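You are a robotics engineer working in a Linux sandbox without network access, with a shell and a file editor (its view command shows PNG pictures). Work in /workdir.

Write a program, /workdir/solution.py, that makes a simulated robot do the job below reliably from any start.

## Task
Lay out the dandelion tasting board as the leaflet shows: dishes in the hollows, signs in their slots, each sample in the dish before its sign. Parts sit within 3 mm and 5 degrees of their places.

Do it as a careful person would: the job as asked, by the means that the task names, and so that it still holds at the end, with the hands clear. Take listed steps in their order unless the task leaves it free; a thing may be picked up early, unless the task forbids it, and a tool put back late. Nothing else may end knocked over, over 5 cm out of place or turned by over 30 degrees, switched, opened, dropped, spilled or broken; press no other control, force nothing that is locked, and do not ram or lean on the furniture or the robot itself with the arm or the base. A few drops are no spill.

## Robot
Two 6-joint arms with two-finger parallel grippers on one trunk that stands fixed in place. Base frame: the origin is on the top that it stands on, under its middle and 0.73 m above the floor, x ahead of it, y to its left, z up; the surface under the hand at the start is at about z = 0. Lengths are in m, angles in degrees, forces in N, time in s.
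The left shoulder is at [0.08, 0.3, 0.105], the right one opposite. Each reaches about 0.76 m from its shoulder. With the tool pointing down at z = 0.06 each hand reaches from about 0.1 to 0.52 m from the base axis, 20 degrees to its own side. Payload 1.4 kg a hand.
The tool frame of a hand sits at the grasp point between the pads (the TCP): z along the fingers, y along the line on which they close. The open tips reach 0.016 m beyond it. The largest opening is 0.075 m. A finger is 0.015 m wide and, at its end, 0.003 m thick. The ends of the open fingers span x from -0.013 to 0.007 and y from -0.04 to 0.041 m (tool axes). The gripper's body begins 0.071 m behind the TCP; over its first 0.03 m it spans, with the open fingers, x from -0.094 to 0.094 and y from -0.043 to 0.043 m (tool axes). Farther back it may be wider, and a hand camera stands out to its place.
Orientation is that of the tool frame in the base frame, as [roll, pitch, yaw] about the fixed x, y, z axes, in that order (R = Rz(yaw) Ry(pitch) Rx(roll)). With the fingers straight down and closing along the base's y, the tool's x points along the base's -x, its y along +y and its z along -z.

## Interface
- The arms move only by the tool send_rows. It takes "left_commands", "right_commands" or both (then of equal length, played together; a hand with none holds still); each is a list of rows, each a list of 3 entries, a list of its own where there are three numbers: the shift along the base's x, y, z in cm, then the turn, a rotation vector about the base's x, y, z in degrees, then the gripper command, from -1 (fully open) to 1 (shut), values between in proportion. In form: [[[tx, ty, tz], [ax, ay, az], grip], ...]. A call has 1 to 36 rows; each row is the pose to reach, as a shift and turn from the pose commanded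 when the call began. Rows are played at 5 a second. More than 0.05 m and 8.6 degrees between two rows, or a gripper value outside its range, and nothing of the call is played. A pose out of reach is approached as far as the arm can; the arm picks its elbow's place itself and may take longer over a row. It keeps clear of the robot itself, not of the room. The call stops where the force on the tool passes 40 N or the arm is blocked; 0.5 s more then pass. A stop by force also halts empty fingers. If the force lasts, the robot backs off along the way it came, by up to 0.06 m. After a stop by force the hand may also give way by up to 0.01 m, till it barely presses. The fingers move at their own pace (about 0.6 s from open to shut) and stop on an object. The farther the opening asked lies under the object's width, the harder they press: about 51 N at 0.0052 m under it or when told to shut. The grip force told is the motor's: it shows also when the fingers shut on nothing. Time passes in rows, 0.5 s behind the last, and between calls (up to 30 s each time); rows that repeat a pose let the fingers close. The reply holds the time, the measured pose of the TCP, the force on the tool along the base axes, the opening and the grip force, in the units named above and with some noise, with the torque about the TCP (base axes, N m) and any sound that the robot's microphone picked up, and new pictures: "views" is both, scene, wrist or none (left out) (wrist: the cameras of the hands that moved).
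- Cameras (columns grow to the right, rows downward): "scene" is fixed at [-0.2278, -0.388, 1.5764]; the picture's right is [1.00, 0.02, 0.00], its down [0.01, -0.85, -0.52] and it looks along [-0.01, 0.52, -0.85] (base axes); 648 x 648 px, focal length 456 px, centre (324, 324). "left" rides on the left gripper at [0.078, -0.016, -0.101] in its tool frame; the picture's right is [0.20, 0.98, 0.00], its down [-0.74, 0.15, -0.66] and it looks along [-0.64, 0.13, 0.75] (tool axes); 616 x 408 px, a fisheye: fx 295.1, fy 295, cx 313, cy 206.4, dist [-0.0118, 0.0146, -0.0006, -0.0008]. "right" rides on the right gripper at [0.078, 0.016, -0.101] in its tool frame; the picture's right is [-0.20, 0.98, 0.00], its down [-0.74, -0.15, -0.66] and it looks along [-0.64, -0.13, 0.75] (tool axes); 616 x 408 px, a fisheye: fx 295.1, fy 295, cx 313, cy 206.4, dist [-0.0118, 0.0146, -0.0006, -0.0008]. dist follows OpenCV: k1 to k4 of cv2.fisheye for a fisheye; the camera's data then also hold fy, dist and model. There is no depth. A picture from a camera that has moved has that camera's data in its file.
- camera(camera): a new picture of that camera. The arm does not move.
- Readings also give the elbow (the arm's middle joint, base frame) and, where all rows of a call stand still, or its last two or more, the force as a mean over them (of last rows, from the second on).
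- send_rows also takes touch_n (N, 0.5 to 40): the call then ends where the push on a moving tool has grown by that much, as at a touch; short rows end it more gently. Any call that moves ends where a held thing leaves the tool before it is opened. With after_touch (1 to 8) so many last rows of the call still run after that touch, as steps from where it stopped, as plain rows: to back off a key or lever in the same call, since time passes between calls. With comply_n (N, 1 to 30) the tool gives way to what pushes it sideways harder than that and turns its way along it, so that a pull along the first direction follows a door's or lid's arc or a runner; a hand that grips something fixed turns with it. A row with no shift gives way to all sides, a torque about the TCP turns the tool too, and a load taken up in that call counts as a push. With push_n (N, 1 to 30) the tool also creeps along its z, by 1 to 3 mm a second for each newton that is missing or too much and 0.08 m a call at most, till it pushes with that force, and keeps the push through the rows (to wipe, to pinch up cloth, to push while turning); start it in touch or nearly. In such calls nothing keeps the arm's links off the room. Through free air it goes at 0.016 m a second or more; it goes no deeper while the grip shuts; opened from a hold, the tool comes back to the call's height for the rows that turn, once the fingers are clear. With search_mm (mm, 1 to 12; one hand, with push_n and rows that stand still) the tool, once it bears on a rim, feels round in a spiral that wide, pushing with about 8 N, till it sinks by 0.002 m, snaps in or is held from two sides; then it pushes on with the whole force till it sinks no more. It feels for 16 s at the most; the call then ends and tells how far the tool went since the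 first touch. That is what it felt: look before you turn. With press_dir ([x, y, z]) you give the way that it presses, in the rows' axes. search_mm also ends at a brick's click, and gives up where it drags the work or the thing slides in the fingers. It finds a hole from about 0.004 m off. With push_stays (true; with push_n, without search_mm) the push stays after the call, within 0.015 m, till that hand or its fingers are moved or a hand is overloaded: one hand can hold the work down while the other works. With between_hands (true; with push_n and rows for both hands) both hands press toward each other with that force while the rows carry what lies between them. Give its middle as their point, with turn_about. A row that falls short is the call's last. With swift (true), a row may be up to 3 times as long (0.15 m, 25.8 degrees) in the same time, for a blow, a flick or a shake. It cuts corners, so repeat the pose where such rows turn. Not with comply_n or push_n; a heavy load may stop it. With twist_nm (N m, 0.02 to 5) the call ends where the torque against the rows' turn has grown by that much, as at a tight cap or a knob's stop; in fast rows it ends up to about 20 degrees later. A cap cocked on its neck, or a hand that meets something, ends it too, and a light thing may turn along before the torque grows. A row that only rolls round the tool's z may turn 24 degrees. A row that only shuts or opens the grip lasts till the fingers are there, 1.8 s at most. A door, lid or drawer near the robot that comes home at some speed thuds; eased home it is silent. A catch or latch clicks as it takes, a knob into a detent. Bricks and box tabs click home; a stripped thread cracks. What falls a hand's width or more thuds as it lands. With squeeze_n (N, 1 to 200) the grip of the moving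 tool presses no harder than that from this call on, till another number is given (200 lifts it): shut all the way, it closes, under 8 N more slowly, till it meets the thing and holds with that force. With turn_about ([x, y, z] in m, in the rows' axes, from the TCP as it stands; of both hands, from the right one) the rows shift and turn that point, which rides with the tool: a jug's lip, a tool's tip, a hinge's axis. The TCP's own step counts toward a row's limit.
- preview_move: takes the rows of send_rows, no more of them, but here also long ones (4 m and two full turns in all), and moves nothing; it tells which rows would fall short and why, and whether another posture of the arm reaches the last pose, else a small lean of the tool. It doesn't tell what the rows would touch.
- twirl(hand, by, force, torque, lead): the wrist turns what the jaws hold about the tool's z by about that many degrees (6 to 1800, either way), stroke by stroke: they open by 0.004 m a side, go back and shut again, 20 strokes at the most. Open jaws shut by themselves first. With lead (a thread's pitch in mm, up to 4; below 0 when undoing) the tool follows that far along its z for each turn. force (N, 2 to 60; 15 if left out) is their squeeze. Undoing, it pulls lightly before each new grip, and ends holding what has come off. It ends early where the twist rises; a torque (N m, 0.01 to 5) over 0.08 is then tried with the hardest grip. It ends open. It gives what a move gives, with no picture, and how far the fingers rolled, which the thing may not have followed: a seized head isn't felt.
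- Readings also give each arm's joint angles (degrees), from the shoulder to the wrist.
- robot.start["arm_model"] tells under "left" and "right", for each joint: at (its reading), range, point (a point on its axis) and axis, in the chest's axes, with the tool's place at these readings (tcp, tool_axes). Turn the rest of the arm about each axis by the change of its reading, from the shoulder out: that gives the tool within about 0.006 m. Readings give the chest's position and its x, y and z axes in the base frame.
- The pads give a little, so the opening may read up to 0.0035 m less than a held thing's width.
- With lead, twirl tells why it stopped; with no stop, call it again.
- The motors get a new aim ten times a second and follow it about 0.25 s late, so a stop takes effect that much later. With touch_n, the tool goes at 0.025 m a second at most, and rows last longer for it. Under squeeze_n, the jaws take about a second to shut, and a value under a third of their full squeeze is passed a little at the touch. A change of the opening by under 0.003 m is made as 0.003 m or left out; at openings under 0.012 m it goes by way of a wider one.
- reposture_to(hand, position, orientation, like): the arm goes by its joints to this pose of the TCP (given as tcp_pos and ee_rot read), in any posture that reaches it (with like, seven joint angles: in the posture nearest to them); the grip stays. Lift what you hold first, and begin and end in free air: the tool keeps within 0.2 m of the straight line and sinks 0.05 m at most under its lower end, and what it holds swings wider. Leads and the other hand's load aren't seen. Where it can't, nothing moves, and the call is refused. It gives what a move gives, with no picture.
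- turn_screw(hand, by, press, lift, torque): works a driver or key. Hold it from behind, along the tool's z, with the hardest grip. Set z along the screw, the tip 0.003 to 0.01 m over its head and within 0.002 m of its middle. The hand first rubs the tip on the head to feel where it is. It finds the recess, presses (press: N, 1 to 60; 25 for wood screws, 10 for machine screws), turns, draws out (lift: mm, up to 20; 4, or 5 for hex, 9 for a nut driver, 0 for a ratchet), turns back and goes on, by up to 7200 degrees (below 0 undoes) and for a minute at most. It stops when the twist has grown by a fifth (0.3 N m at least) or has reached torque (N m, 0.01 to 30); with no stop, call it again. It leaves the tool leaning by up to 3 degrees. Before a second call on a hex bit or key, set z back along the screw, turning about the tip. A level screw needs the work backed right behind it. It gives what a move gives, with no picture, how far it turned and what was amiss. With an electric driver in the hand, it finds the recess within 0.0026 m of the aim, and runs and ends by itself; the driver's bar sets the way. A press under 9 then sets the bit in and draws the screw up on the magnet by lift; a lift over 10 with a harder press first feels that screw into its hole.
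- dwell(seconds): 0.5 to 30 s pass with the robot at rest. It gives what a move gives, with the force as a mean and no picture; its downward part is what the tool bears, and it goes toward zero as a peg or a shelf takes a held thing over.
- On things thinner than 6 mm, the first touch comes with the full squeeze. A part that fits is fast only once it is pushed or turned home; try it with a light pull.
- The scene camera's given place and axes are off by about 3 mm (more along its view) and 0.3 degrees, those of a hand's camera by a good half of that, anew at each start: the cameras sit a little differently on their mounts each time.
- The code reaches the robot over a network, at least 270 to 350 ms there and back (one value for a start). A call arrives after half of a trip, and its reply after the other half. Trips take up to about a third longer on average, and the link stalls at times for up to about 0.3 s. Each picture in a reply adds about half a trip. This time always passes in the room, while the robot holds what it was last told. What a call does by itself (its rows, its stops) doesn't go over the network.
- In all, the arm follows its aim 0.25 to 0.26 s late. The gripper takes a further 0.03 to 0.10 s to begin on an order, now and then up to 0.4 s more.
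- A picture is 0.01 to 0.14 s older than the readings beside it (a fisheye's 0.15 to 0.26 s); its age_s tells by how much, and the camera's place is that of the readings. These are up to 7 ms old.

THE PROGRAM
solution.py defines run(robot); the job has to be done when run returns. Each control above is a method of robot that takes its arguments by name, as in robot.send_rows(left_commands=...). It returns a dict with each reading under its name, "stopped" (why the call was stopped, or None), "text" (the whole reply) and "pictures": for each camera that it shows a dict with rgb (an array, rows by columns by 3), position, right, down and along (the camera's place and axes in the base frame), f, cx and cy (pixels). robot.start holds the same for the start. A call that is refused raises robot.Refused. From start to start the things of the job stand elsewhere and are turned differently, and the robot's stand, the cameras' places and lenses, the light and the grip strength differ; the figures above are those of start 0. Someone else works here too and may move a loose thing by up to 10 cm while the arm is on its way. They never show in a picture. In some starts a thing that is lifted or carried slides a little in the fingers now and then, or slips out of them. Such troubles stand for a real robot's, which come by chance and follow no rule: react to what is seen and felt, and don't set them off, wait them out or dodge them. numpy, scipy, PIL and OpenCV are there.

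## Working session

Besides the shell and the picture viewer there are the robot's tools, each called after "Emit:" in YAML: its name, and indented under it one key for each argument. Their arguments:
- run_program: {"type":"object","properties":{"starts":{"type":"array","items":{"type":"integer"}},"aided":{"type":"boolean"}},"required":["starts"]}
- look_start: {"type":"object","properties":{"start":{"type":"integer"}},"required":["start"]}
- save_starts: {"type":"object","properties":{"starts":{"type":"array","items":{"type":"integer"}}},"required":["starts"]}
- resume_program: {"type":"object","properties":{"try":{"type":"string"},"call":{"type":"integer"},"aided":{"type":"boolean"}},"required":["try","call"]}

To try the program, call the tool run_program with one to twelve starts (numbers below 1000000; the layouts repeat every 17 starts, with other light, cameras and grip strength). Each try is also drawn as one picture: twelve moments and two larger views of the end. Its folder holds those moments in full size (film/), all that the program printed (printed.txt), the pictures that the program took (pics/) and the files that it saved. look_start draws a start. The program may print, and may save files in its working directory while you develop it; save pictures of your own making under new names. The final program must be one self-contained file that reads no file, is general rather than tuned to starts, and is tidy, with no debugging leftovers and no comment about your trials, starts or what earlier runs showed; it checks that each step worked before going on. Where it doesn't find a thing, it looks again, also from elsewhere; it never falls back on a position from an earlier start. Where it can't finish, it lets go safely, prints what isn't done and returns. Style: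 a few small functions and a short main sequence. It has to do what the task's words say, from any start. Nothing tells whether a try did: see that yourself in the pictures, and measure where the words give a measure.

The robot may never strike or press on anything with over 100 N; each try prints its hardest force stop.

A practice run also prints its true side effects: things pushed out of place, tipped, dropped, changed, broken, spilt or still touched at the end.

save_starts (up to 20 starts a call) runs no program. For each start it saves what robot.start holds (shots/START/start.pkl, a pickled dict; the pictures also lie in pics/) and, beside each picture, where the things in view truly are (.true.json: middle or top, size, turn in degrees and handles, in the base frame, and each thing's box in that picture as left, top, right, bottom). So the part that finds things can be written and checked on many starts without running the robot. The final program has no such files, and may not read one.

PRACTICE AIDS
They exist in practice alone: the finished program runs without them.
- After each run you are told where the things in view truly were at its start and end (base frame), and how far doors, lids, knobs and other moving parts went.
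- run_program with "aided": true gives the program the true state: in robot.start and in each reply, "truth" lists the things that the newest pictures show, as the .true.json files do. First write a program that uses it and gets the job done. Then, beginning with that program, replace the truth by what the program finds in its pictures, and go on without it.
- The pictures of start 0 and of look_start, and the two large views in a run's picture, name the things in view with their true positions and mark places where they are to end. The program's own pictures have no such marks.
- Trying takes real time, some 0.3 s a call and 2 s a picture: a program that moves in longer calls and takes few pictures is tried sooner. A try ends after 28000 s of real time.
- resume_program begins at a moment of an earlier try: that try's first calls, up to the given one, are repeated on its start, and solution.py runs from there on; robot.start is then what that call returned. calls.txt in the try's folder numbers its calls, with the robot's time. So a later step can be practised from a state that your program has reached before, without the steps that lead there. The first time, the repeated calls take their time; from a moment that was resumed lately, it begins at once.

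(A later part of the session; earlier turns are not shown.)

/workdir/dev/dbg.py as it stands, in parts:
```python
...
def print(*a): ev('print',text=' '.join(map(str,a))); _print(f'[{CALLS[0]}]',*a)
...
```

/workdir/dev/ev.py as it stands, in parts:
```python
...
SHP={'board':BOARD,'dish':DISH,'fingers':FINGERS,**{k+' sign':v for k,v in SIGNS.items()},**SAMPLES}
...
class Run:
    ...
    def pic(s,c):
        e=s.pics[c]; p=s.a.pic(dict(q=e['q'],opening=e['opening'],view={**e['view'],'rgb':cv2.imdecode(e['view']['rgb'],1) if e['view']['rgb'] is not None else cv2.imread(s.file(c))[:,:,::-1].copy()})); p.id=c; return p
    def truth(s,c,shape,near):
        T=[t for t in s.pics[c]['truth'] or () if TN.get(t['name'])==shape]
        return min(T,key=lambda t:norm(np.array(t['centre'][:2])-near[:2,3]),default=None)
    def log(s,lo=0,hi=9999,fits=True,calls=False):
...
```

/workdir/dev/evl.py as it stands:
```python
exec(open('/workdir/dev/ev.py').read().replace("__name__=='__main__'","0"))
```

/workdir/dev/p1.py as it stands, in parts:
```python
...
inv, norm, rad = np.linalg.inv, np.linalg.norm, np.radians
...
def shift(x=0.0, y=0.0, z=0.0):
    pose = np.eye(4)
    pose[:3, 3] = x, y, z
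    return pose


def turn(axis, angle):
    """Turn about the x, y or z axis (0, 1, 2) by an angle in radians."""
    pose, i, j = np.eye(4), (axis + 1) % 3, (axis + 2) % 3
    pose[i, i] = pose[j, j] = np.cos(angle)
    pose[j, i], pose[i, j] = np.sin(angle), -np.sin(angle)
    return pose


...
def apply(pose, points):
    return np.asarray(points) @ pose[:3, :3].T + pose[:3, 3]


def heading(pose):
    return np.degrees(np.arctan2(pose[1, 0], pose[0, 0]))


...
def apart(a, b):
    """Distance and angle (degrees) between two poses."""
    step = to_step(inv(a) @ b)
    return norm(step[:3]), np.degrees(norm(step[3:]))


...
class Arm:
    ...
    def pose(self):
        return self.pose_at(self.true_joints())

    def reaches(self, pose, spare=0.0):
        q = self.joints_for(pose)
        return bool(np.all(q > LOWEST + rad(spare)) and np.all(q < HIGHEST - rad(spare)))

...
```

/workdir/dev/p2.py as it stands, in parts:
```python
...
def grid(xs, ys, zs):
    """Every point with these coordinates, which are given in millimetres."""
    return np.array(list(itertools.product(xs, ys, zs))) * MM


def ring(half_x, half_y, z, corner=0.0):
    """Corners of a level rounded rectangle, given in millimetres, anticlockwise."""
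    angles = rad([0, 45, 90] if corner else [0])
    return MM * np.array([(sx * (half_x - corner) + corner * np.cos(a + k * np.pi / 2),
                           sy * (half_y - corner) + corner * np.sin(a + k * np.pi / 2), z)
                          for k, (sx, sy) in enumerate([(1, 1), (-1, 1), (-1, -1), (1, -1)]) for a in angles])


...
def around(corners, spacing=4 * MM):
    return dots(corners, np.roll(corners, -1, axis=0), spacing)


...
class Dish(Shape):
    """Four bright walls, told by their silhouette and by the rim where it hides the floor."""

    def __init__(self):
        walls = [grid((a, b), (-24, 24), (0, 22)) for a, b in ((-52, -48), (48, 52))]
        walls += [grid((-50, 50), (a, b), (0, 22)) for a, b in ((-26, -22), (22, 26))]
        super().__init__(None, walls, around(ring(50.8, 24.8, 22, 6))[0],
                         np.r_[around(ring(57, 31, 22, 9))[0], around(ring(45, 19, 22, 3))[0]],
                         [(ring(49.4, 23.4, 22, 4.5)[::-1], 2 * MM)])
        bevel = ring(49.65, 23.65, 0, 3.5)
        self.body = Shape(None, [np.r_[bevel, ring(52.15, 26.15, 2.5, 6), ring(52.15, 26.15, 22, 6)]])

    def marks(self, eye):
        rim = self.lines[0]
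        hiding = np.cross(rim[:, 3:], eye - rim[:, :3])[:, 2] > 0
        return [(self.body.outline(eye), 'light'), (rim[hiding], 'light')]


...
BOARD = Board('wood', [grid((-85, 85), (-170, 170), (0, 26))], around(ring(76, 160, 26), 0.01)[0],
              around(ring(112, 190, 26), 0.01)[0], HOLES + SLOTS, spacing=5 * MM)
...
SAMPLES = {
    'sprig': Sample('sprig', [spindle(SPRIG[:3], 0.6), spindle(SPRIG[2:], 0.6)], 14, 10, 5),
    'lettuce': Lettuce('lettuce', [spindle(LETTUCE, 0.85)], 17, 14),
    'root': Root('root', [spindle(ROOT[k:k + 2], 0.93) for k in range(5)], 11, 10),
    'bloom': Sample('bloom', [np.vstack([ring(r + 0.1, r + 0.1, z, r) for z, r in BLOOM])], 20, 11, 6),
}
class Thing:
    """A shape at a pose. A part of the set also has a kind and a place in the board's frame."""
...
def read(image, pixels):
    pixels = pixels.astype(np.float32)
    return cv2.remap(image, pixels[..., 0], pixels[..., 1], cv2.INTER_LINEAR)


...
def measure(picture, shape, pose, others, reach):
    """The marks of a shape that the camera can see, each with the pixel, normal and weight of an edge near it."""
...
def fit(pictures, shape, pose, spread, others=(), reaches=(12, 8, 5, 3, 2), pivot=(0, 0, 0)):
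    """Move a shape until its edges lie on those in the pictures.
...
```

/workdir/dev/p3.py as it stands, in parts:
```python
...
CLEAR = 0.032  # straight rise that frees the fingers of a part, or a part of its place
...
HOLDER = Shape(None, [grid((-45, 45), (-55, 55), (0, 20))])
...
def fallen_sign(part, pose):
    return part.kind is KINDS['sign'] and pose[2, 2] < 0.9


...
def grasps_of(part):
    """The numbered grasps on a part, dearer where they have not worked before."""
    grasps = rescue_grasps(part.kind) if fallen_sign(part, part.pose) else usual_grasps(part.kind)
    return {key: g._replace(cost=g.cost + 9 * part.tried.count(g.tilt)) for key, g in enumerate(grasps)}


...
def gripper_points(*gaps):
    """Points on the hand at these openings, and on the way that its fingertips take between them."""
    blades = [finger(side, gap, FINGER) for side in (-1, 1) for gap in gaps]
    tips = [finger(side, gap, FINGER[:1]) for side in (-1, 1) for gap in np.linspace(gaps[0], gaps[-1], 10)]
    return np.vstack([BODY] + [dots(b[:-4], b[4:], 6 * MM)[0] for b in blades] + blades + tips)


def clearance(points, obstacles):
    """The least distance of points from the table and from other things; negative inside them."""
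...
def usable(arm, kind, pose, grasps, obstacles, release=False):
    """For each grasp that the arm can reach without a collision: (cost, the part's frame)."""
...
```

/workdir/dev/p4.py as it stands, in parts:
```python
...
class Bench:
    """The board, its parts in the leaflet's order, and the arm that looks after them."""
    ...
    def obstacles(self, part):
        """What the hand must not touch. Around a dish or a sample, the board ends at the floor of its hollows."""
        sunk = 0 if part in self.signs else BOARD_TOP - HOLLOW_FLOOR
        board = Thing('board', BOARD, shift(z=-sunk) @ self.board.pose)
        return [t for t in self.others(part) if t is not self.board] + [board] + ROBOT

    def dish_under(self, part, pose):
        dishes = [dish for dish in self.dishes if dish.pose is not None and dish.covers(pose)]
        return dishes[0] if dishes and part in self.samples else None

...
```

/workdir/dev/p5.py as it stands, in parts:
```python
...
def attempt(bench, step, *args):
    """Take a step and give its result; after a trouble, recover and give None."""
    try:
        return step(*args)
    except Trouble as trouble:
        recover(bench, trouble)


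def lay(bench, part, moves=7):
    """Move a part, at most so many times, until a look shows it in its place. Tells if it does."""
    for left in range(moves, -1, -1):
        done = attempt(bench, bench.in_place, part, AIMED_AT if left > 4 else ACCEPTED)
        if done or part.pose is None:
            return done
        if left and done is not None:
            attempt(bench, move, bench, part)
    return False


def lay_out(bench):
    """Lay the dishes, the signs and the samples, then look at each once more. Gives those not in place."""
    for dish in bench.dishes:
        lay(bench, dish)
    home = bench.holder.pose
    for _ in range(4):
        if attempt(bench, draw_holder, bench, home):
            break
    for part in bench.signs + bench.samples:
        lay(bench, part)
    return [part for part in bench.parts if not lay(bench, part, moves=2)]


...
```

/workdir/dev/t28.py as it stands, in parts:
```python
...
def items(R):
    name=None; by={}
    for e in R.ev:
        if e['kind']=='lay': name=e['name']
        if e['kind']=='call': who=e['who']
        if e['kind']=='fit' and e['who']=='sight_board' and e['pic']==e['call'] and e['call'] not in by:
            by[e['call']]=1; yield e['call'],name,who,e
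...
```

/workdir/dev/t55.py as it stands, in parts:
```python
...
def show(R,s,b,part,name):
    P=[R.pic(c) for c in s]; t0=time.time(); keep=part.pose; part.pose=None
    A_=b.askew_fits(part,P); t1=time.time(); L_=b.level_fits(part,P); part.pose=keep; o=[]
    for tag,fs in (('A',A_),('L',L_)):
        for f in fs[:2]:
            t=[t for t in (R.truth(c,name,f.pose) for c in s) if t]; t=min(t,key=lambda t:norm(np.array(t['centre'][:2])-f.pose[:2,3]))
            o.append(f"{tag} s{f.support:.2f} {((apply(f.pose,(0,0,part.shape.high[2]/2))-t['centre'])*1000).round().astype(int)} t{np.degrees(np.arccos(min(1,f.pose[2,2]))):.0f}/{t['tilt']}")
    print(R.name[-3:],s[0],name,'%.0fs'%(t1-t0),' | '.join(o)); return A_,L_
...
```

```bash
cd /workdir/dev; cat > /tmp/a1.py <<'E'
exec(open('/workdir/dev/evl.py').read())
R=Run('026_start193')
last={}
for e in R.ev:
    if e['kind']=='pic' and e['truth'] and 280<e['call']<930:
        ds=[t for t in e['truth'] if t['name'] in('tasting dish','tasting board','root stick','dandelion leaf sprig')]
        for t in ds:
            key=(t['name'],)+tuple((np.array(t['centre'])*1000/6).round().astype(int))
            if key not in last:
                last[key]=1; print(e['call'],t['name'],(np.array(t['centre'])*1000).round(),t['yaw'],t.get('tilt'))
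E
python3 /tmp/a1.py; python3 lg.py 026_start193 480 520 | cut -c1-170 | grep -v sweep
```

```text
281 tasting board [401. 326.  13.] -95.0 0
281 tasting dish [373. 209.  31.] -95.0 0
281 tasting dish [380. 288.  31.] -95.0 0
281 dandelion leaf sprig [386. 368.  34.] -4.0 0
281 tasting dish [386. 368.  31.] -95.0 0
281 tasting dish [393. 448.  31.] -95.0 0
281 root stick [220. 244.  10.] 101.0 0
341 tasting dish [417. 343.  67.] -129.0 19
341 dandelion leaf sprig [386. 361.  34.] -2.0 0
341 tasting dish [386. 369.  31.] -95.0 0
438 tasting dish [420. 338.  54.] -127.0 3
476 root stick [220. 243.  10.] 103.0 0
480 root stick [372. 211.  86.] -4.0 1
484 root stick [220. 244.  60.] 102.0 0
485 root stick [220. 244.  38.] 103.0 1
512 root stick [219. 242.  10.] 106.0 0
519 root stick [219. 243.  61.] 105.0 0
520 root stick [220. 243.  39.] 106.0 1
556 root stick [218. 242.  39.] 108.0 2
587 root stick [370. 207.  86.] -4.0 1
657 root stick [221. 242.  58.] -99.0 3
674 root stick [364. 207.  83.] -4.0 3
714 tasting dish [423. 340.  54.] -129.0 1
715 tasting dish [424. 341.  54.] -130.0 1
768 tasting dish [372. 209.  81.] -95.0 0
771 tasting dish [428. 341. 103.] -137.0 3
772 tasting dish [428. 345.  79.] -137.0 5
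773 tasting dish [427. 345.  68.] -137.0 17
817 tasting dish [426. 343. 118.] -137.0 17
818 tasting dish [424. 344.  82.] -137.0 17
819 tasting dish [428. 342.  74.] -138.0 18
824 tasting dish [427. 345.  54.] -143.0 3
824 dandelion leaf sprig [388. 366.  34.] -1.0 0
480 carry_to/go op19.8 g4 <0.88 e[1 0 0] y0 t1/1> PRINT Trying again: the place of the root is no longer where it wa
481 carry_to/rise op19.8 g4
482 carry_to/rise op19.8 g4
483 carry_to/go op19.8 g4
484 carry_to/go op19.8 g4 <0.88 e[-1 1 0] y0 t0/2>
485 put_back/carry_to op19.8 g4 miss[-0.5 0.7 -0.4] z51 <0.84 e[-1 0 1] y-1 t1/0>
486 put_back/carry_to op19.8 g4 miss[ 1.1 -0.3 0.4] z23
487 let_go/grip op25.6
488 let_go/rise op25.6
489 let_go/rise op25.6
502 find/go op74.7
503 find/go op74.7 <0.99 e[-2 0 1] y0 t0/0>
504 allows/grip op40.7
505 allowed/allows
506 allowed/allows
507 take_hold/go op40.7
508 take_hold/go op40.7 <0.90 e[-2 -1 1] y0 t0/0>
509 move/take_hold op40.7 miss[0.9 0.4 0.7] z54 <0.91 e[-1 0 1] y0 t0/0>
510 move/take_hold op40.7 miss[-0.7 -1. -1.2] z22 <0.85 e[-1 0 1] y-0 t0/0>
511 take_hold/grip op19.6 g5
512 take_hold/look op19.6 g5
513 carry_to/rise op19.6 g5
514 carry_to/rise op19.6 g5
515 carry_to/go op19.6 g5
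516 carry_to/go op19.6 g5 <0.91 e[-1 1 0] y-0 t1/1> PRINT Trying again: the place of the root is no longer where it wa
517 carry_to/rise op19.6 g4
518 carry_to/go op19.6 g5
519 carry_to/go op19.6 g5 <0.84 e[-1 0 0] y0 t0/2>
520 put_back/carry_to op19.6 g4 miss[-0.1 0.3 0.1] z51 <0.83 e[-2 0 1] y-0 t1/0>
```

```bash
cd /workdir/dev; cat off.py | head -60; python3 lg.py 026_start200 140 168 | cut -c1-170 | grep -v sweep
```

```text
import pickle,glob,time,sys,os
os.chdir('/workdir/dev')
for f in ('p1.py','p2.py','p3.py','p4.py','p5.py'):
    if os.path.exists(f): exec(compile(open(f).read(),f,'exec'))
np.set_printoptions(precision=2,suppress=True,linewidth=200)
class A(Arm):
    def __init__(s,D,cal=True): s.first_joints=D['first']; s.given_mount=D['mount']; s.set_errors(D['errors'] if cal else np.zeros(18))
    def true_joints(s): return s.q
    def pic(s,sh): s.q=sh['q']; s.reply={'pictures':{'left':sh['view']},'left_opening':sh['opening']}; return Picture(s)
def true_things(D):
    out=[]
    for t in D['truth']:
        n=t['name']; c=t['centre']
        sh={'tasting board':BOARD,'tasting dish':DISH,'root sign':SIGNS['root'],'flower sign':SIGNS['bloom'],'leaf sign':SIGNS['sprig'],'lettuce sign':SIGNS['lettuce'],'lettuce heart':SAMPLES['lettuce'],'root stick':SAMPLES['root'],'dandelion leaf sprig':SAMPLES['sprig'],'dandelion bloom':SAMPLES['bloom']}.get(n)
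        if sh: out.append(Thing(n,sh,placed(c[0],c[1],t['foot_top_z'][0],t['yaw']+(0 if sh in SAMPLES.values() else 90))))
    return out
def err(a,b):
    s=to_step(inv(a)@b); return np.r_[s[:3]*1000,np.degrees(s[3:])]
def overlay(pic,items,sc=2,crop=None,mask=False):
    im=pic.view['rgb'].copy()
    if mask: im[pic.free==0]//=2
    im=cv2.resize(im,None,fx=sc,fy=sc,interpolation=cv2.INTER_CUBIC); cam=pic.camera(); U=[]
    for sh,T,col in items:
        P=np.vstack([m[:,:3] for m,_ in sh.marks(apply(inv(T),cam[:3,3]))])
        u=(pic.pixels(apply(inv(cam)@T,P))+.5)*sc-.5; U.append(u)
        for p in u: cv2.circle(im,tuple(int(v) for v in p.round()),1,col,-1)
    if crop:
        c=(U[0].min(0)+U[0].max(0))/2; return cv2.getRectSubPix(im,crop,tuple(float(v) for v in c))
    return im
def sheet(ims,n,name='m.png'):
    ims=list(ims)+[np.zeros_like(ims[0])]*(-len(ims)%n)
    cv2.imwrite(name,np.vstack([np.hstack(ims[k:k+n]) for k in range(0,len(ims),n)])[:,:,::-1])
def sets(): return [(p[2:-4],pickle.load(open(p,'rb'))) for p in sorted(glob.glob('ds*.pkl'))]
140 move/take_hold op53.7 miss[-0.1 -0.5 -0.4] z99 <1.00 e[-2 -1 -1] y-1 t0/2>
141 move/take_hold op53.7 miss[ 0.1 -0.1 -0.1] z67 <1.00 e[-2 0 0] y-1 t0/2>
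142 take_hold/grip op45.1 g40
143 take_hold/look op45.1 g39
144 carry_to/rise op45.1 g40
145 carry_to/rise op45.1 g40
146 carry_to/go op0.0 g33
147 carry_to/go op0.0 g34 PRINT Trying again: INJECTED drop of lettuce sign
148 let_go/grip op5.9
149 let_go/rise op5.9
150 let_go/rise op5.9
164 find/go op75.0
165 find/go op75.0 <0.84 e[-2 0 -1] y-93 t91/91> PRINT Trying again: no grasp takes the lettuce sign to its place
166 let_go/rise op75.0
167 find/go op75.0 <0.87 e[-2 0 -1] y-92 t91/90> PRINT Trying again: no grasp takes the lettuce sign to its place
168 let_go/rise op75.0
```

View /workdir/runs/026_start200/film.png

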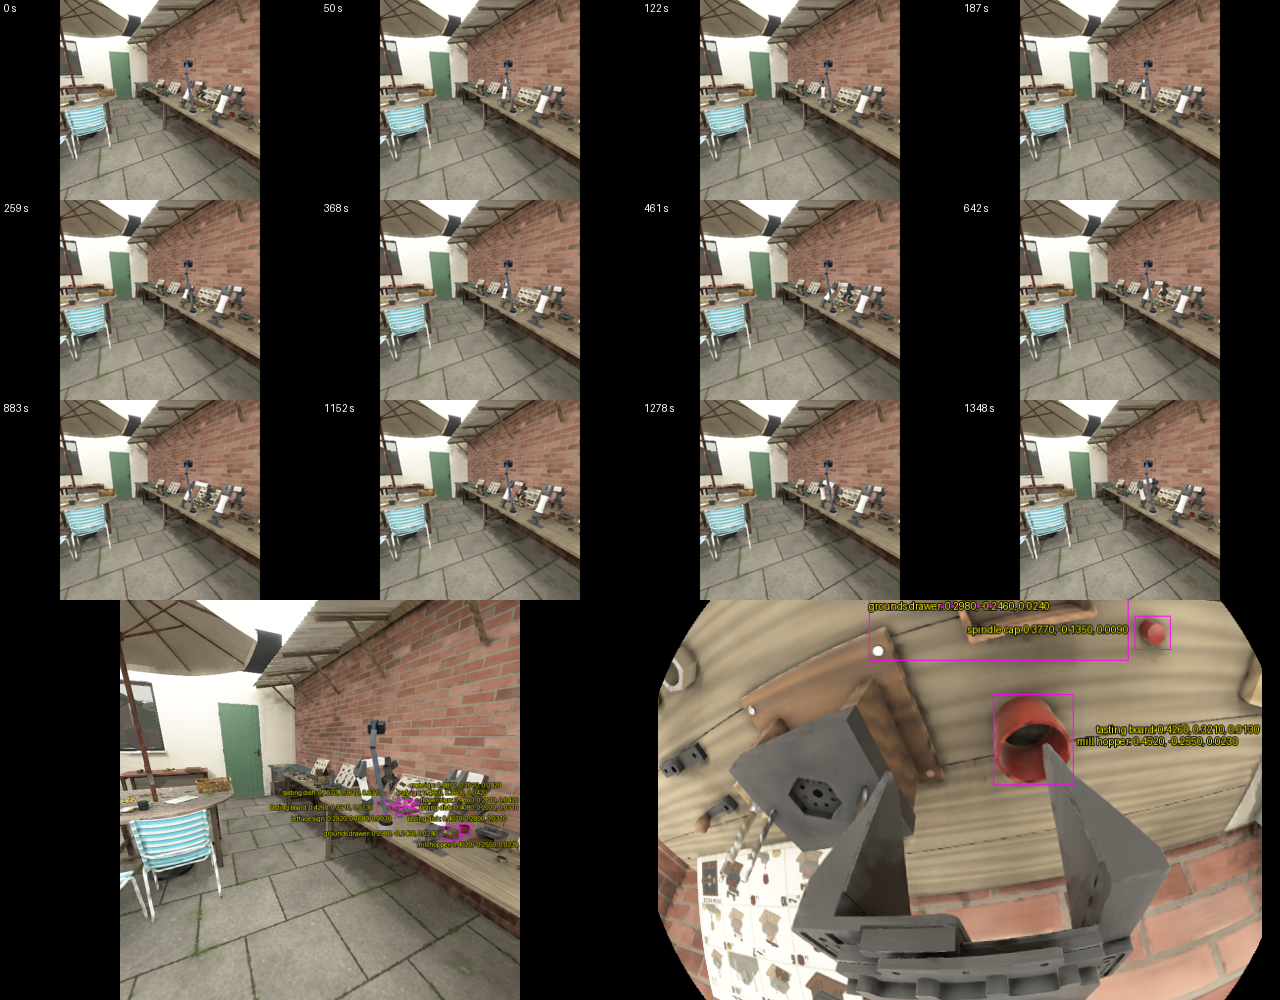

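```bash
cd /workdir/dev; cat > t65.py <<'E'
exec(open('/workdir/dev/evl.py').read())
name,call=sys.argv[1],int(sys.argv[2])
R=Run(name)
st=[e for e in R.ev if e['kind']=='lay' and e['call']>=call][0]['state']
a=R.a; a.allows=lambda *k: True
b=Bench(a); b.board.pose=st['board']; b.holder.pose=st['holder']
for p,q in zip(b.parts,st['parts']): p.pose=q
for p in b.parts+[b.board,b.holder]: print(p.name,None if p.pose is None else ((p.pose[:3,3]*1000).round(),round(heading(p.pose)),p.pose[2,:3].round(2)))
part=[p for p in b.signs if p.pose is not None and fallen_sign(p,p.pose)][0]
print(part.pose)
G=grasps_of(part); obs=b.obstacles(part)
for key,g in G.items():
    for ang in (0,180):
        tool=part.pose@turn(2,rad(ang))@g.tool
        if a.reaches(tool,2) and a.reaches(shift(z=CLEAR)@tool,2):
            P=apply(tool,gripper_points(g.gap,g.width))
            print(key,g.tilt,round(g.width*1000),round(g.gap*1000),ang,'room %.1f'%(1000*clearance(P,obs)),'table %.1f'%(1000*P[:,2].min()),[(o.name,round(1000*clearance(P+[0,0,0],[o]),1)) for o in obs if clearance(P,[o])<P[:,2].min()])
print('picks',list(usable(a,part.kind,part.pose,G,obs)))
print('puts',list(usable(a,part.kind,b.board.pose@part.place,{k:g for k,g in G.items() if g.square},obs,release=True)))
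R.show([call],2)
E
python3 t65.py 026_start200 165
```

```text
dish for the root (array([406., 202.,  20.]), -1, array([0., 0., 1.]))
dish for the bloom (array([406., 281.,  20.]), -1, array([0., 0., 1.]))
dish for the sprig (array([408., 362.,  20.]), -1, array([0., 0., 1.]))
dish for the lettuce (array([409., 442.,  20.]), -1, array([0., 0., 1.]))
root sign (array([485., 200.,  10.]), -1, array([0., 0., 1.]))
bloom sign (array([433.,  29.,   5.]), -9, array([-0.01,  0.03,  1.  ]))
sprig sign (array([448.,  87.,   4.]), -13, array([ 0.  , -0.01,  1.  ]))
lettuce sign (array([451., 151.,  28.]), -86, array([0.95, 0.31, 0.01]))
sprig (array([304., 457.,  -0.]), -90, array([ 0., -0.,  1.]))
lettuce (array([231.,  33.,  -0.]), -9, array([-0., -0.,  1.]))
root (array([285., 223.,  -0.]), 72, array([-0.,  0.,  1.]))
bloom (array([223., 199.,   0.]), -16, array([ 0., -0.,  1.]))
board (array([425., 321.,   0.]), -1, array([0., 0., 1.]))
holder (array([414.,  64.,   0.]), -12, array([0., 0., 1.]))
[[ 0.02 -0.04 -1.    0.45]
 [-0.31  0.95 -0.04  0.15]
 [ 0.95  0.31  0.01  0.03]
 [ 0.    0.    0.    1.  ]]
17 -100 6 22 0 room -12.9 table 1.3 [('dish for the root', np.float64(-1.9)), ('root sign', np.float64(-0.4)), ('board', np.float64(-12.9))]
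18 -85 46 60 0 room -4.1 table 15.9 [('dish for the root', np.float64(-2.0)), ('sprig sign', np.float64(9.6)), ('holder', np.float64(-4.1)), ('board', np.float64(7.2))]
19 -85 46 53 0 room -3.1 table 16.9 [('dish for the root', np.float64(-0.5)), ('sprig sign', np.float64(10.6)), ('holder', np.float64(-3.1)), ('board', np.float64(7.2))]
20 -85 6 22 0 room -10.1 table 8.0 [('dish for the root', np.float64(-1.8)), ('dish for the bloom', np.float64(7.2)), ('root sign', np.float64(7.5)), ('board', np.float64(-10.1))]
21 -70 46 60 0 room -3.9 table 16.1 [('dish for the root', np.float64(-1.9)), ('holder', np.float64(-3.9)), ('board', np.float64(7.5))]
22 -70 46 53 0 room -2.8 table 17.2 [('dish for the root', np.float64(-0.1)), ('holder', np.float64(-2.8)), ('board', np.float64(7.5))]
23 -70 6 22 0 room -12.4 table 6.8 [('dish for the root', np.float64(-1.8)), ('dish for the bloom', np.float64(-1.3)), ('board', np.float64(-12.4))]
24 -55 46 60 0 room -3.7 table 16.3 [('dish for the root', np.float64(-1.9)), ('holder', np.float64(-3.7)), ('board', np.float64(7.7))]
25 -55 46 53 0 room -2.6 table 17.4 [('dish for the root', np.float64(-0.0)), ('holder', np.float64(-2.6)), ('board', np.float64(7.7))]
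26 -55 6 22 0 room -12.8 table 4.1 [('dish for the root', np.float64(-1.9)), ('dish for the bloom', np.float64(2.0)), ('board', np.float64(-12.8))]
27 -40 46 60 0 room -3.5 table 13.4 [('dish for the root', np.float64(-1.9)), ('holder', np.float64(-3.5)), ('board', np.float64(7.8))]
28 -40 46 53 0 room -2.4 table 13.4 [('dish for the root', np.float64(-0.0)), ('holder', np.float64(-2.4)), ('board', np.float64(7.8))]
30 -25 46 60 0 room -24.8 table -24.8 []
31 -25 46 53 0 room -24.8 table -24.8 []
33 -10 46 60 0 room -60.9 table -60.9 []
34 -10 46 53 0 room -60.9 table -60.9 []
picks []
puts [45, 46]
```

```bash
cd /workdir/dev; python3 lg.py 026_start200 340 396 | cut -c1-170 | grep -v sweep; python3 t65.py 026_start198 200 | tail -22 | cut -c1-200; cat ../runs/026_start198/printed.txt | cut -c1-150
```

```text
340 carry_to/hover op38.3 g4 miss[ 1. -0.1 -0. ] z66 <0.88 e[-1 0 -1] y50 t2/0>
341 carry_to/hover op38.3 g3 miss[ 0.2 0.3 -1. ] z46 <0.94 e[-1 -1 -1] y50 t2/1>
342 let_go/grip op41.1
343 let_go/rise op41.1
344 let_go/rise op41.1
345 find/go op75.0 <0.98 e[-3 0 0] y140 t0/0> LAY dish for the root
346 find/go op75.0 <1.00 e[-3 0 0] y-1 t0/1> LAY dish for the bloom
347 find/go op75.0 <1.00 e[-2 1 0] y-1 t0/1> LAY dish for the sprig
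348 find/go op75.0 <1.00 e[-1 1 -1] y-1 t0/0> LAY dish for the lettuce
349 find/go op75.0 <1.00 e[-1 1 0] y-1 t0/1> LAY root sign
350 find/go op75.0 <0.99 e[-3 -1 -1] y-0 t0/1> LAY bloom sign
351 find/go op75.0 <0.97 e[-2 -1 -1] y-1 t3/1> LAY sprig sign
352 find/go op75.0 <0.94 e[ 1 0 -4] y-2 t4/2> LAY lettuce sign
353 find/go op75.0 <0.88 e[-3 0 0] y-87 t91/89> PRINT Trying again: no grasp takes the lettuce sign to its place
354 let_go/rise op75.0
355 find/go op75.0 <0.81 e[-3 0 0] y-86 t91/88>
356 allows/grip op60.1
357 allowed/allows
358 allows/grip op53.9
359 allowed/allows
360 allowed/allows
361 take_hold/go op53.9 <0.76 e[-2 0 2] y-77 t91/86>
362 move/take_hold op53.9 miss[-0.1 -0.1 0.1] z78 <0.76 e[-2 0 1] y-81 t91/88>
363 move/take_hold op53.9 miss[ 1.6 -2.3 1.1] z45 <0.63 e[-3 0 1] y-83 t91/88>
364 move/take_hold op53.9 miss[ 2.2 -1.8 1.2] z44 <0.64 e[-3 0 1] y-83 t91/88>
365 move/take_hold op53.9 miss[ 0.7 -2.2 1.3] z44 <0.65 e[-3 0 1] y-83 t91/88>
366 take_hold/grip op44.9 g40
367 take_hold/look op44.9 g40
368 carry_to/rise op44.9 g40
369 carry_to/rise op44.9 g41
370 carry_to/go op44.9 g40 <0.77 e[-3 -1 3] y-1 t53/51>
371 move/carry_to op44.9 g40 miss[-1.1 1.4 -0.3] z85 <0.98 e[-4 -3 3] y-2 t52/44>
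372 move/carry_to op44.9 g40 miss[ 0. -0.6 0.1] z58
373 let_go/grip op50.8
374 let_go/rise op50.8
375 let_go/rise op50.8
376 find/go op74.8 <0.44 e[-10 -1 19] y-8 t90/52>
389 find/go op74.8
390 find/go op74.8 <0.82 e[-2 1 -1] y-84 t90/89> LAY sprig
391 find/go op74.8 <0.93 e[-2 1 -1] y-0 t0/0> LAY lettuce
392 find/go op74.8 <0.98 e[-1 1 1] y-1 t0/0> LAY root
393 find/go op74.8 <0.98 e[-3 0 0] y-1 t0/0> LAY bloom
394 find/go op74.8 <1.00 e[-3 -1 0] y136 t0/0>
395 go op74.8 PRINT Not in its place: lettuce sign

bloom (array([180., 163.,  -0.]), 42, array([0., 0., 1.]))
board (array([398., 362.,   0.]), -2, array([0., 0., 1.]))
holder (array([440.,  73.,   0.]), 26, array([0., 0., 1.]))
[[ 0.07 -0.31  0.95  0.4 ]
 [ 0.56  0.79  0.22  0.16]
 [-0.82  0.52  0.23  0.  ]
 [ 0.    0.    0.    1.  ]]
50 65 6 22 180 room -9.9 table 5.5 [('board', np.float64(-9.9))]
53 80 6 22 180 room -9.8 table 4.7 [('dish for the root', np.float64(0.1)), ('dish for the bloom', np.float64(1.7)), ('board', np.float64(-9.8))]
56 95 6 22 180 room -11.6 table 3.9 [('dish for the root', np.float64(-1.8)), ('board', np.float64(-11.6))]
57 110 46 60 0 room -6.3 table -4.0 [('holder', np.float64(-6.3))]
58 110 46 53 0 room -4.0 table -2.2 [('holder', np.float64(-4.0))]
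59 110 6 22 180 room -12.9 table 3.2 [('dish for the root', np.float64(-1.2)), ('board', np.float64(-12.9))]
60 125 46 60 0 room -10.7 table -10.7 []
61 125 46 53 0 room -10.7 table -10.7 []
62 125 6 22 180 room -12.7 table -8.7 [('board', np.float64(-12.7))]
63 140 46 60 0 room -45.1 table -45.1 []
64 140 46 53 0 room -45.1 table -45.1 []
66 155 46 60 0 room -76.9 table -76.9 []
67 155 46 53 0 room -76.9 table -76.9 []
picks []
puts [45, 46]
['root sign', 'root']
[106] Trying again: the dish for the lettuce has shifted in the fingers
[198] Trying again: INJECTED drop of root sign
[216] Trying again: no grasp takes the root sign to its place
[218] Trying again: no grasp takes the root sign to its place
[220] Trying again: no grasp takes the root sign to its place
[222] Trying again: no grasp takes the root sign to its place
[224] Trying again: no grasp takes the root sign to its place
[226] Trying again: no grasp takes the root sign to its place
[338] Trying again: INJECTED drop of root
[398] Trying again: no grasp takes the root sign to its place
[400] Trying again: no grasp takes the root sign to its place
[410] Not in its place: root sign
dis(-1.8,-0.8,z20,0d,t0) dis(-1.6,0.3,z20,0d,t0) dis(-0.4,0.4,z20,0d,t0) dis(-0.2,0.4,z20,-1d,t0) rooS-- bloS(-0.1,-0.9,z10,-1d,t0) sprS(0.0,0.2,z10,-
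calls 410 pics 240 cpu 82Traceback (most recent call last):
  File "/workdir/dev/t65.py", line 20, in <module>
    R.show([call],2)
    ~~~~~~^^^^^^^^^^
  File "<string>", line 32, in show
  File "<string>", line 11, in pic
KeyError: 200
```

```bash
cd /workdir/dev; cat > /tmp/a2.py <<'E'
exec(open('/workdir/dev/evl.py').read())
R=Run('026_start193')
R.log(712,716); R.log(760,770)
R.show([768,814],1.5,n=2)
import collections
S=collections.defaultdict(list)
for n in ('026_start194','026_start195','026_start196','026_start197','026_start199','026_start200'):
    Q=Run(n); cur=None
    for e in Q.ev:
        if e['kind']=='lay': cur=e['name']
        if e['kind']=='fit' and e['who']=='sight': S[cur,e['shape']].append((e['support'],e['count']))
for k,v in S.items(): v=np.array(v); print(k,len(v),np.percentile(v[:,0],[0,10,50]).round(2),np.percentile(v[:,1],[0,10,50]))
E
python3 /tmp/a2.py | cut -c1-200
```

```text
712   settle hover [-0.23  0.1   0.85] goal [379.47 288.65  66.24] tilt 1
712   fit slid bloom s0.93 n37 moved [ 0.4 -0.   0.5 -0.  -0.5  0. ] err [ 0.83  0.23 -0.82] 71.2 tilt 1/0.1
712   fit sight board s0.93 n42 moved [ 0.1  0.   0.1 -0.  -0.  -0. ] err [-0.12 -1.33  0.13] 0.0 tilt 0/0.0
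712   fit sight dish s0.95 n119 moved [-0.1  1.2  0.3 -0.  -0.   0.1] err [-0.64  0.93  0.25] 0.2 tilt 0/0.0
713   settle hover [ 0.03 -2.14  4.55] goal [379.45 288.45  46.16] tilt 1
713   fit slid bloom s0.95 n37 moved [-0.2  0.   0.6 -0.  -1.   0. ] err [ 1.04  0.12 -1.08] 71.0 tilt 2/0.5
713   fit sight board s0.91 n29 moved [ 0.5  0.  -0.2  0.  -0.  -0. ] err [ 0.39 -1.39 -0.17] 0.0 tilt 0/0.0
713   fit sight dish s0.97 n127 moved [-0.2  1.8 -0.3 -0.1  0.   0.2] err [-0.2   1.51 -0.25] 0.2 tilt 0/0.1
714   settle hover [-0.52 -2.8   5.  ] goal [380.03 289.71  45.55] tilt 1
714   fit slid bloom s1.00 n40 moved [-0.1 -0.1  0.5 -0.  -0.9 -0. ] err [ 1.14  1.6  -1.29] 71.0 tilt 3/0.9
714   fit sight board s0.95 n40 moved [-0.6  0.  -0.4  0.1  0.   0.2] err [-0.19 -1.34 -0.35] 0.2 tilt 0/0.1
714   fit sight dish s0.97 n125 moved [ 0.1  2.8 -0.3 -0.1  0.   0.1] err [-0.31  2.42 -0.29] 0.3 tilt 0/0.1
715   settle hover [ 0.3  -3.25  4.35] goal [379.81 290.56  45.55] tilt 1
715   fit slid bloom s0.97 n35 moved [-0.1  0.1  0.6 -0.  -1.   0. ] err [ 0.59  1.01 -1.86] 71.2 tilt 3/0.9
715   fit sight board s0.91 n29 moved [ 0.4  0.  -0.4  0.1  0.  -0. ] err [ 0.16 -1.37 -0.44] 0.2 tilt 0/0.1
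715   fit sight dish s0.98 n125 moved [ 0.   2.8 -0.3 -0.1  0.   0.2] err [ 0.01  2.48 -0.28] 0.4 tilt 0/0.1
716   settle hover [-0.24 -3.05  4.11] goal [380.34 290.65  45.48] tilt 1
716   fit slid bloom s0.97 n35 moved [-0.2  0.1  0.6 -0.  -1.   0.1] err [ 1.52  1.19 -1.2 ] 71.1 tilt 3/0.7
716   fit sight board s0.86 n18 moved [ 0.2  0.  -0.4  0.1  0.  -0.2] err [ 0.41 -1.38 -0.36] -0.0 tilt 0/0.1
716   fit sight dish s0.98 n126 moved [-0.   2.9 -0.4 -0.1  0.   0.3] err [ 0.09  2.61 -0.4 ] 0.3 tilt 0/0.1
761   fit refit dish s1.00 n181 moved [-0.8 -1.4  1.4 -0.1  0.9  0.2] err [-2.31  1.1   0.35] 0.0 tilt 3/3.8
762   settle take_hold [ 1.67  1.56 -1.97] goal [405.28 364.83 103.88] tilt 4
762   fit refit dish s1.00 n180 moved [ 0.2 -1.1  0.9 -0.2  0.7  0.1] err [-1.54  0.62 -0.18] -0.0 tilt 3/3.7
763   settle take_hold [ 0.86 -0.01  0.67] goal [406.07 364.45  71.24] tilt 4
763   fit refit dish s0.92 n163 moved [ 0.2 -0.5  0.9 -0.3  0.4  0.2] err [-1.08  1.11 -0.17] 0.1 tilt 3/3.6
764    call 6 take_hold/grip/play [407.4 365.3  68.1] F [-0.1, -0.4, 0.3] op 0.0517 21.6 
768   fit slid dish s0.74 n109 moved [ 0.8 -0.3 -0.1 -0.1 -0.5  0.1] err [ 0.39  0.11 -0.14] 0.3 tilt 0/0.2
768   fit sight board s0.48 n46 moved [ 1.   0.7  0.1  0.  -0.  -0.5] err [ 0.9  -1.18  0.07] -0.4 tilt 0/0.0
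768 PRINT Trying again: the place of the dish for the root is no longer where it was
('dish for the root', 'board') 30 [0.78 0.85 0.97] [ 48.   57.9 309.5]
('dish for the bloom', 'board') 31 [0.77 0.82 0.98] [ 51.  72. 256.]
('dish for the sprig', 'board') 31 [0.76 0.8  0.98] [ 52.  95. 153.]
('dish for the lettuce', 'board') 47 [0.65 0.79 0.98] [ 49.   77.6 127. ]
('root sign', 'board') 33 [0.83 0.97 0.99] [ 45.  90. 142.]
('bloom sign', 'board') 45 [0.83 0.91 0.98] [ 49.   54.4 102. ]
('sprig sign', 'board') 52 [0.8  0.89 0.98] [35. 36. 62.]
('sprig', 'board') 46 [0.   0.85 0.97] [ 0. 20. 62.]
('sprig', 'dish') 46 [0.92 0.98 1.  ] [107. 110. 114.]
('lettuce', 'board') 39 [0.78 0.91 0.99] [31.  33.8 56. ]
('lettuce', 'dish') 39 [0.99 1.   1.  ] [102. 104. 110.]
('root', 'board') 41 [0.82 0.88 0.98] [38. 43. 57.]
('root', 'dish') 41 [0.98 0.99 1.  ] [105. 109. 116.]
('bloom', 'board') 82 [0.   0.87 1.  ] [ 0. 38. 44.]
('bloom', 'dish') 82 [0.98 0.99 1.  ] [124. 126. 132.]
('lettuce sign', 'board') 33 [0.83 0.98 1.  ] [ 48.  56. 130.]
```

View /workdir/dev/m.png

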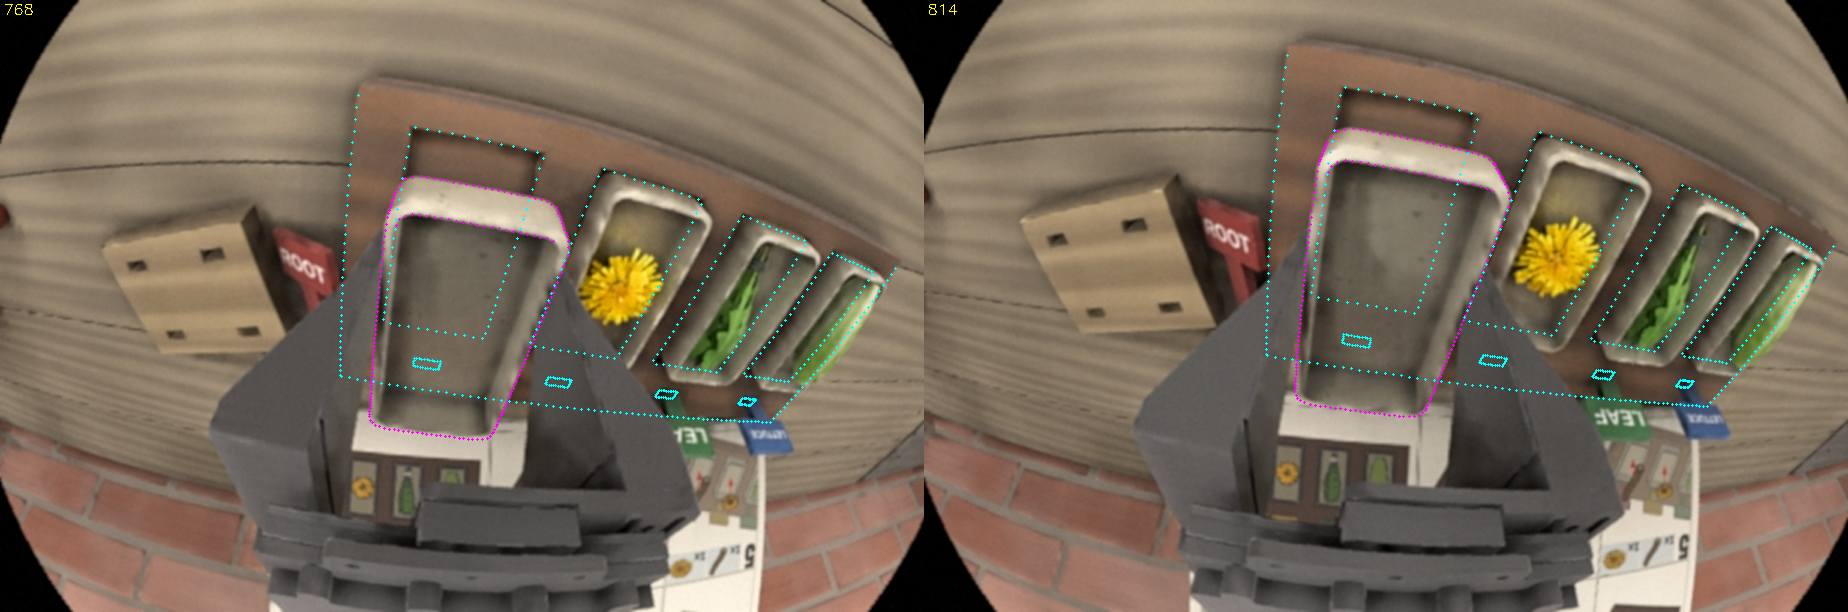

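```bash
cd /workdir/dev; cat > /tmp/a3.py <<'E'
exec(open('/workdir/dev/evl.py').read())
R=Run('026_start193')
for c in (712,768):
  for e in R.ev:
    if e['kind']=='fit' and e['who']=='sight' and e['call']==c and e['shape']=='board':
        print(c,[(n,(p[:3,3]*1000).round().tolist()) for n,p in e['others']])
        p=R.pic(c); O=[Thing(n,SHP.get(n,HOLDER),q) for n,q in e['others']]
        m=measure(p,BOARD,e['pose'],O,2); print(len(m),(m[:,7]>0).sum())
        im=cv2.resize(p.view['rgb'],None,fx=2,fy=2)
        for r in m: cv2.circle(im,tuple(int(v) for v in r[3:5]*2),2,(0,255,0) if r[7]>0 else (255,0,0),-1)
        if c==768: cv2.imwrite('m.png',im[:,:,::-1])
E
python3 /tmp/a3.py
```

```text
712 [('dish', [373.0, 208.0, 20.0]), ('dish', [379.0, 288.0, 20.0]), ('dish', [386.0, 368.0, 20.0]), ('dish', [393.0, 447.0, 20.0]), ('root sign', [447.0, 142.0, 12.0]), ('bloom sign', [459.0, 281.0, 10.0]), ('sprig sign', [466.0, 360.0, 10.0]), ('lettuce sign', [472.0, 440.0, 10.0]), ('sprig', [386.0, 368.0, 24.0]), ('root', [219.0, 244.0, -0.0]), ('bloom', [380.0, 289.0, 46.0]), ('holder', [426.0, 55.0, 0.0])]
45 42
768 [('dish', [372.0, 209.0, 70.0]), ('dish', [379.0, 287.0, 20.0]), ('dish', [386.0, 367.0, 20.0]), ('dish', [393.0, 447.0, 20.0]), ('root sign', [447.0, 142.0, 12.0]), ('bloom sign', [459.0, 280.0, 10.0]), ('sprig sign', [466.0, 360.0, 10.0]), ('lettuce sign', [472.0, 440.0, 10.0]), ('sprig', [386.0, 367.0, 24.0]), ('root', [219.0, 244.0, -0.0]), ('bloom', [378.0, 288.0, 24.0]), ('holder', [426.0, 55.0, 0.0])]
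96 46
```

View /workdir/dev/m.png

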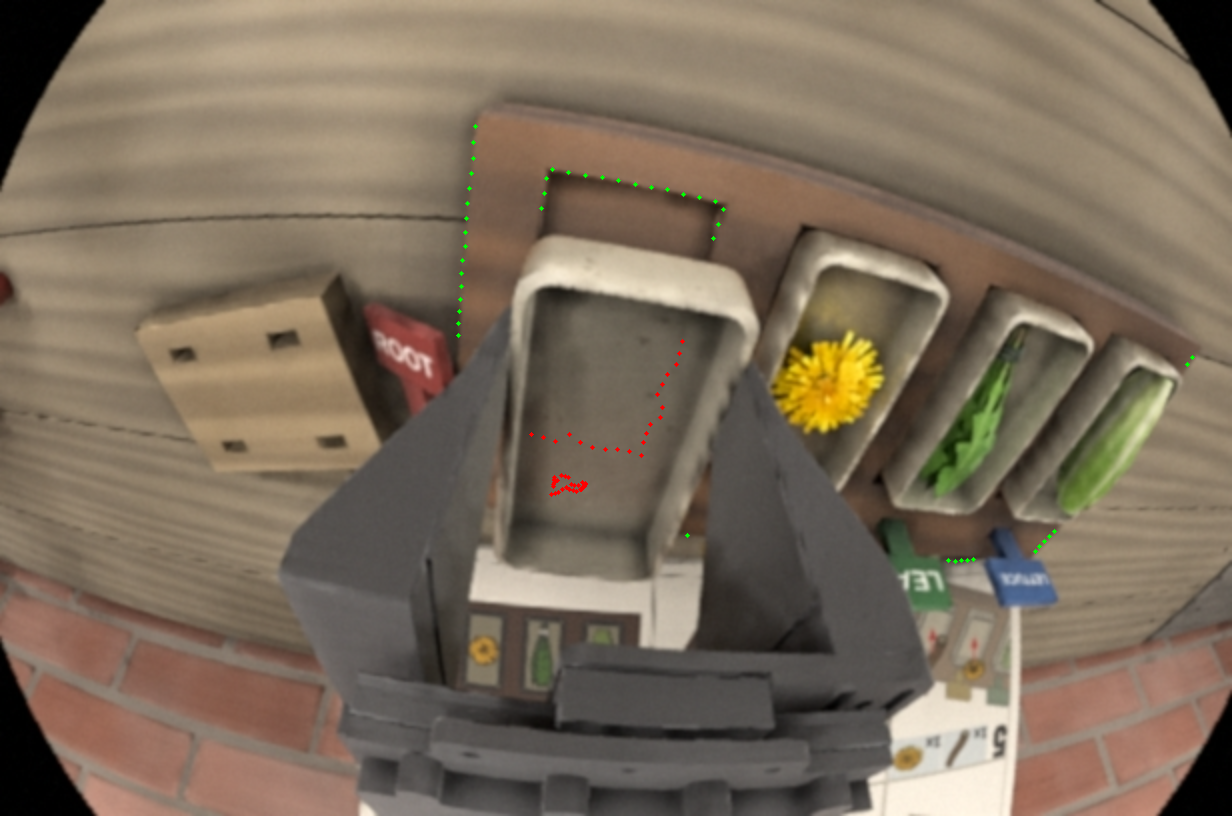

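```bash
cd /workdir/dev; python3 - <<'E'
import re
s=open('p2.py').read()
old='''    """Four bright walls, told by their silhouette and by the rim where it hides the floor."""

    def __init__(self):
        walls = [grid((a, b), (-24, 24), (0, 22)) for a, b in ((-52, -48), (48, 52))]
        walls += [grid((-50, 50), (a, b), (0, 22)) for a, b in ((-26, -22), (22, 26))]
        super().__init__(None, walls, around(ring(50.8, 24.8, 22, 6))[0],
'''
new='''    """Four bright walls on a floor, told by their silhouette and by the rim where it hides the floor."""

    def __init__(self):
        walls = [grid((a, b), (-24, 24), (0, 22)) for a, b in ((-52, -48), (48, 52))]
        walls += [grid((-50, 50), (a, b), (0, 22)) for a, b in ((-26, -22), (22, 26))]
        super().__init__(None, walls + [grid((-48, 48), (-22, 22), (0, 1))], around(ring(50.8, 24.8, 22, 6))[0],
'''
assert old in s
open('p2.py','w').write(s.replace(old,new))
s=open('p5.py').read()
old='''    for left in range(moves, -1, -1):
        done = attempt('''
new='''    for left in range(moves, -1, -1):
        dish = bench.dish_under(part, bench.board.pose @ part.place)
        if dish and bench.board_lost:
            lay(bench, dish, moves=4)
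        done = attempt('''
assert old in s
s=s.replace(old,new)
s=s.replace("if not lay(bench, part, moves=2)]","if not lay(bench, part, moves=4)]")
open('p5.py','w').write(s)
E
cat > /tmp/a4.py <<'E'
exec(open('/workdir/dev/evl.py').read())
import collections
S=collections.defaultdict(list)
for n in ('026_start193','026_start194','026_start195','026_start196','026_start199'):
    R=Run(n); cur=None
    for e in R.ev:
        if e['kind']=='lay': cur=e['name']
        if e['kind']=='fit' and e['who'] in('sight','refit','slid') and e['npics']==1 and e['pic'] in R.pics and cur and e['call']<470 or (e['kind']=='fit' and e['call'] in (768,814) and e['who']=='sight'):
            if e['who']!='sight' and e['shape'] not in SAMPLES: continue
            if e['support']<0.4: continue
            p=R.pic(e['pic']); O=[Thing(k,SHP.get(k,HOLDER),q) for k,q in e['others']]
            f=fit([p],SHP[e['shape']],e['start'],e['spread'],O,*e['args'],**e['kw'])
            piv=shift(z=0.02)
            S[cur.split()[0] if cur.startswith('dish') else 'sign' if 'sign' in cur else 'sample',e['shape'],e['who']].append((e['support'],f.support,1000*apart(e['pose']@piv,f.pose@piv)[0]))
for k,v in S.items(): v=np.array(v); print(k,len(v),np.percentile(v[:,0],[0,10,50]).round(2),np.percentile(v[:,1],[0,10,50]).round(2),np.percentile(v[:,2],[50,90,100]).round(2))
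E
time python3 /tmp/a4.py
```

```text
('dish', 'board', 'sight') 117 [0.43 0.8  0.98] [0.8  0.95 0.98] [0.   0.01 0.03]
('sign', 'board', 'sight') 117 [0.8  0.93 0.99] [0.8  0.93 0.99] [0. 0. 0.]
('sample', 'sprig', 'refit') 47 [0.68 0.85 0.96] [0.68 0.85 0.96] [0. 0. 0.]
('sample', 'sprig', 'slid') 36 [0.81 0.85 0.89] [0.81 0.85 0.89] [0. 0. 0.]
('sample', 'board', 'sight') 142 [0.65 0.88 1.  ] [0.65 0.88 1.  ] [0. 0. 0.]
('sample', 'dish', 'sight') 143 [0.91 0.99 1.  ] [0.91 0.99 1.  ] [0. 0. 0.]
('sample', 'lettuce', 'refit') 96 [0.42 0.48 0.68] [0.42 0.48 0.68] [0. 0. 0.]
('sample', 'lettuce', 'slid') 64 [0.4  0.43 0.57] [0.4  0.43 0.57] [0. 0. 0.]
('sample', 'root', 'refit') 47 [0.58 0.76 0.93] [0.58 0.76 0.93] [0. 0. 0.]
('sample', 'root', 'slid') 24 [0.82 0.83 0.85] [0.82 0.83 0.85] [0. 0. 0.]
('sample', 'bloom', 'refit') 45 [0.7  0.88 0.97] [0.7  0.88 0.97] [0. 0. 0.]
('sample', 'bloom', 'slid') 39 [0.79 0.84 0.92] [0.79 0.84 0.92] [0. 0. 0.]
real	0m46.809s
user	0m44.938s
sys	0m0.680s
```

```bash
cd /workdir/dev; cat > /tmp/a5.py <<'E'
exec(open('/workdir/dev/evl.py').read())
for n in range(193,201):
    R=Run('026_start%d'%n)
    o=[]
    for e in R.ev:
        if e['kind']=='fit' and e['shape']=='lettuce' and e['who'] in('refit','slid') and e['pic']==e['call'] and e['pic'] in R.pics:
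            t=R.truth(e['pic'],'lettuce',e['pose'])
            if t and norm(np.array(t['centre'][:2])-e['pose'][:2,3])<0.01: o.append('%d%s%.2f%s'%(e['call'],e['who'][0],e['support'],'/t%d'%t['tilt'] if t['tilt']>5 else ''))
    print(n,' '.join(o[:40]))
E
python3 /tmp/a5.py
```

```text
193 277r1.00 281r1.00 282r0.99 283r0.96 306r1.00 310r0.99 311r1.00 312r0.54/t50 316r0.63/t90 316r0.69/t90 330r0.69/t90 334r0.71/t90 335r0.61/t90 336r0.62/t90 341s0.38/t93 341s0.37/t93 341s0.53/t93 341s0.38/t93 341s0.60/t93 341s0.57/t93 341s0.29/t93 341s0.36/t93 341s0.38/t93 341s0.55/t93 342s0.54/t96 342s0.54/t96 342s0.40/t96 343s0.38/t96 343s0.38/t96 343s0.48/t96 343s0.39/t96 343s0.44/t96 346s0.42/t101 346s0.42/t101 346s0.57/t101 346s0.23/t101 346s0.51/t101 346s0.26/t101 355r0.63/t90 355r0.78/t90
194 332r1.00 336r1.00 337r0.98 338r0.99 343s0.97 344s0.97 345s0.91 346s0.82 350r0.99 472r0.98
195 341r1.00 345r0.99 346r0.97 347r0.96 353s0.87 354s0.81 355s0.89 356s0.89 360r1.00 432r1.00
196 351r1.00 355r1.00 356r0.99 357r0.99 362s0.94 363s0.87 364s0.98 365s0.95 369r0.97 448r0.98
197 459r1.00 463r1.00 464r0.99 465r1.00 471s0.93 472s0.94 473s0.90 474s0.90 478r0.95 549r0.89
198 306r1.00 310r1.00 311r0.99 312r0.97 318s0.97 319s0.98 320s0.99 321s0.89 325r0.95 407r0.95
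199 
200 256r1.00 260r1.00 261r0.98 262r0.97 286r1.00 290r1.00 291r0.99 292r0.97 297s0.93 298s0.97 299s0.95 300s0.87 301s0.83 302s0.79 306r1.00 392r0.98
```

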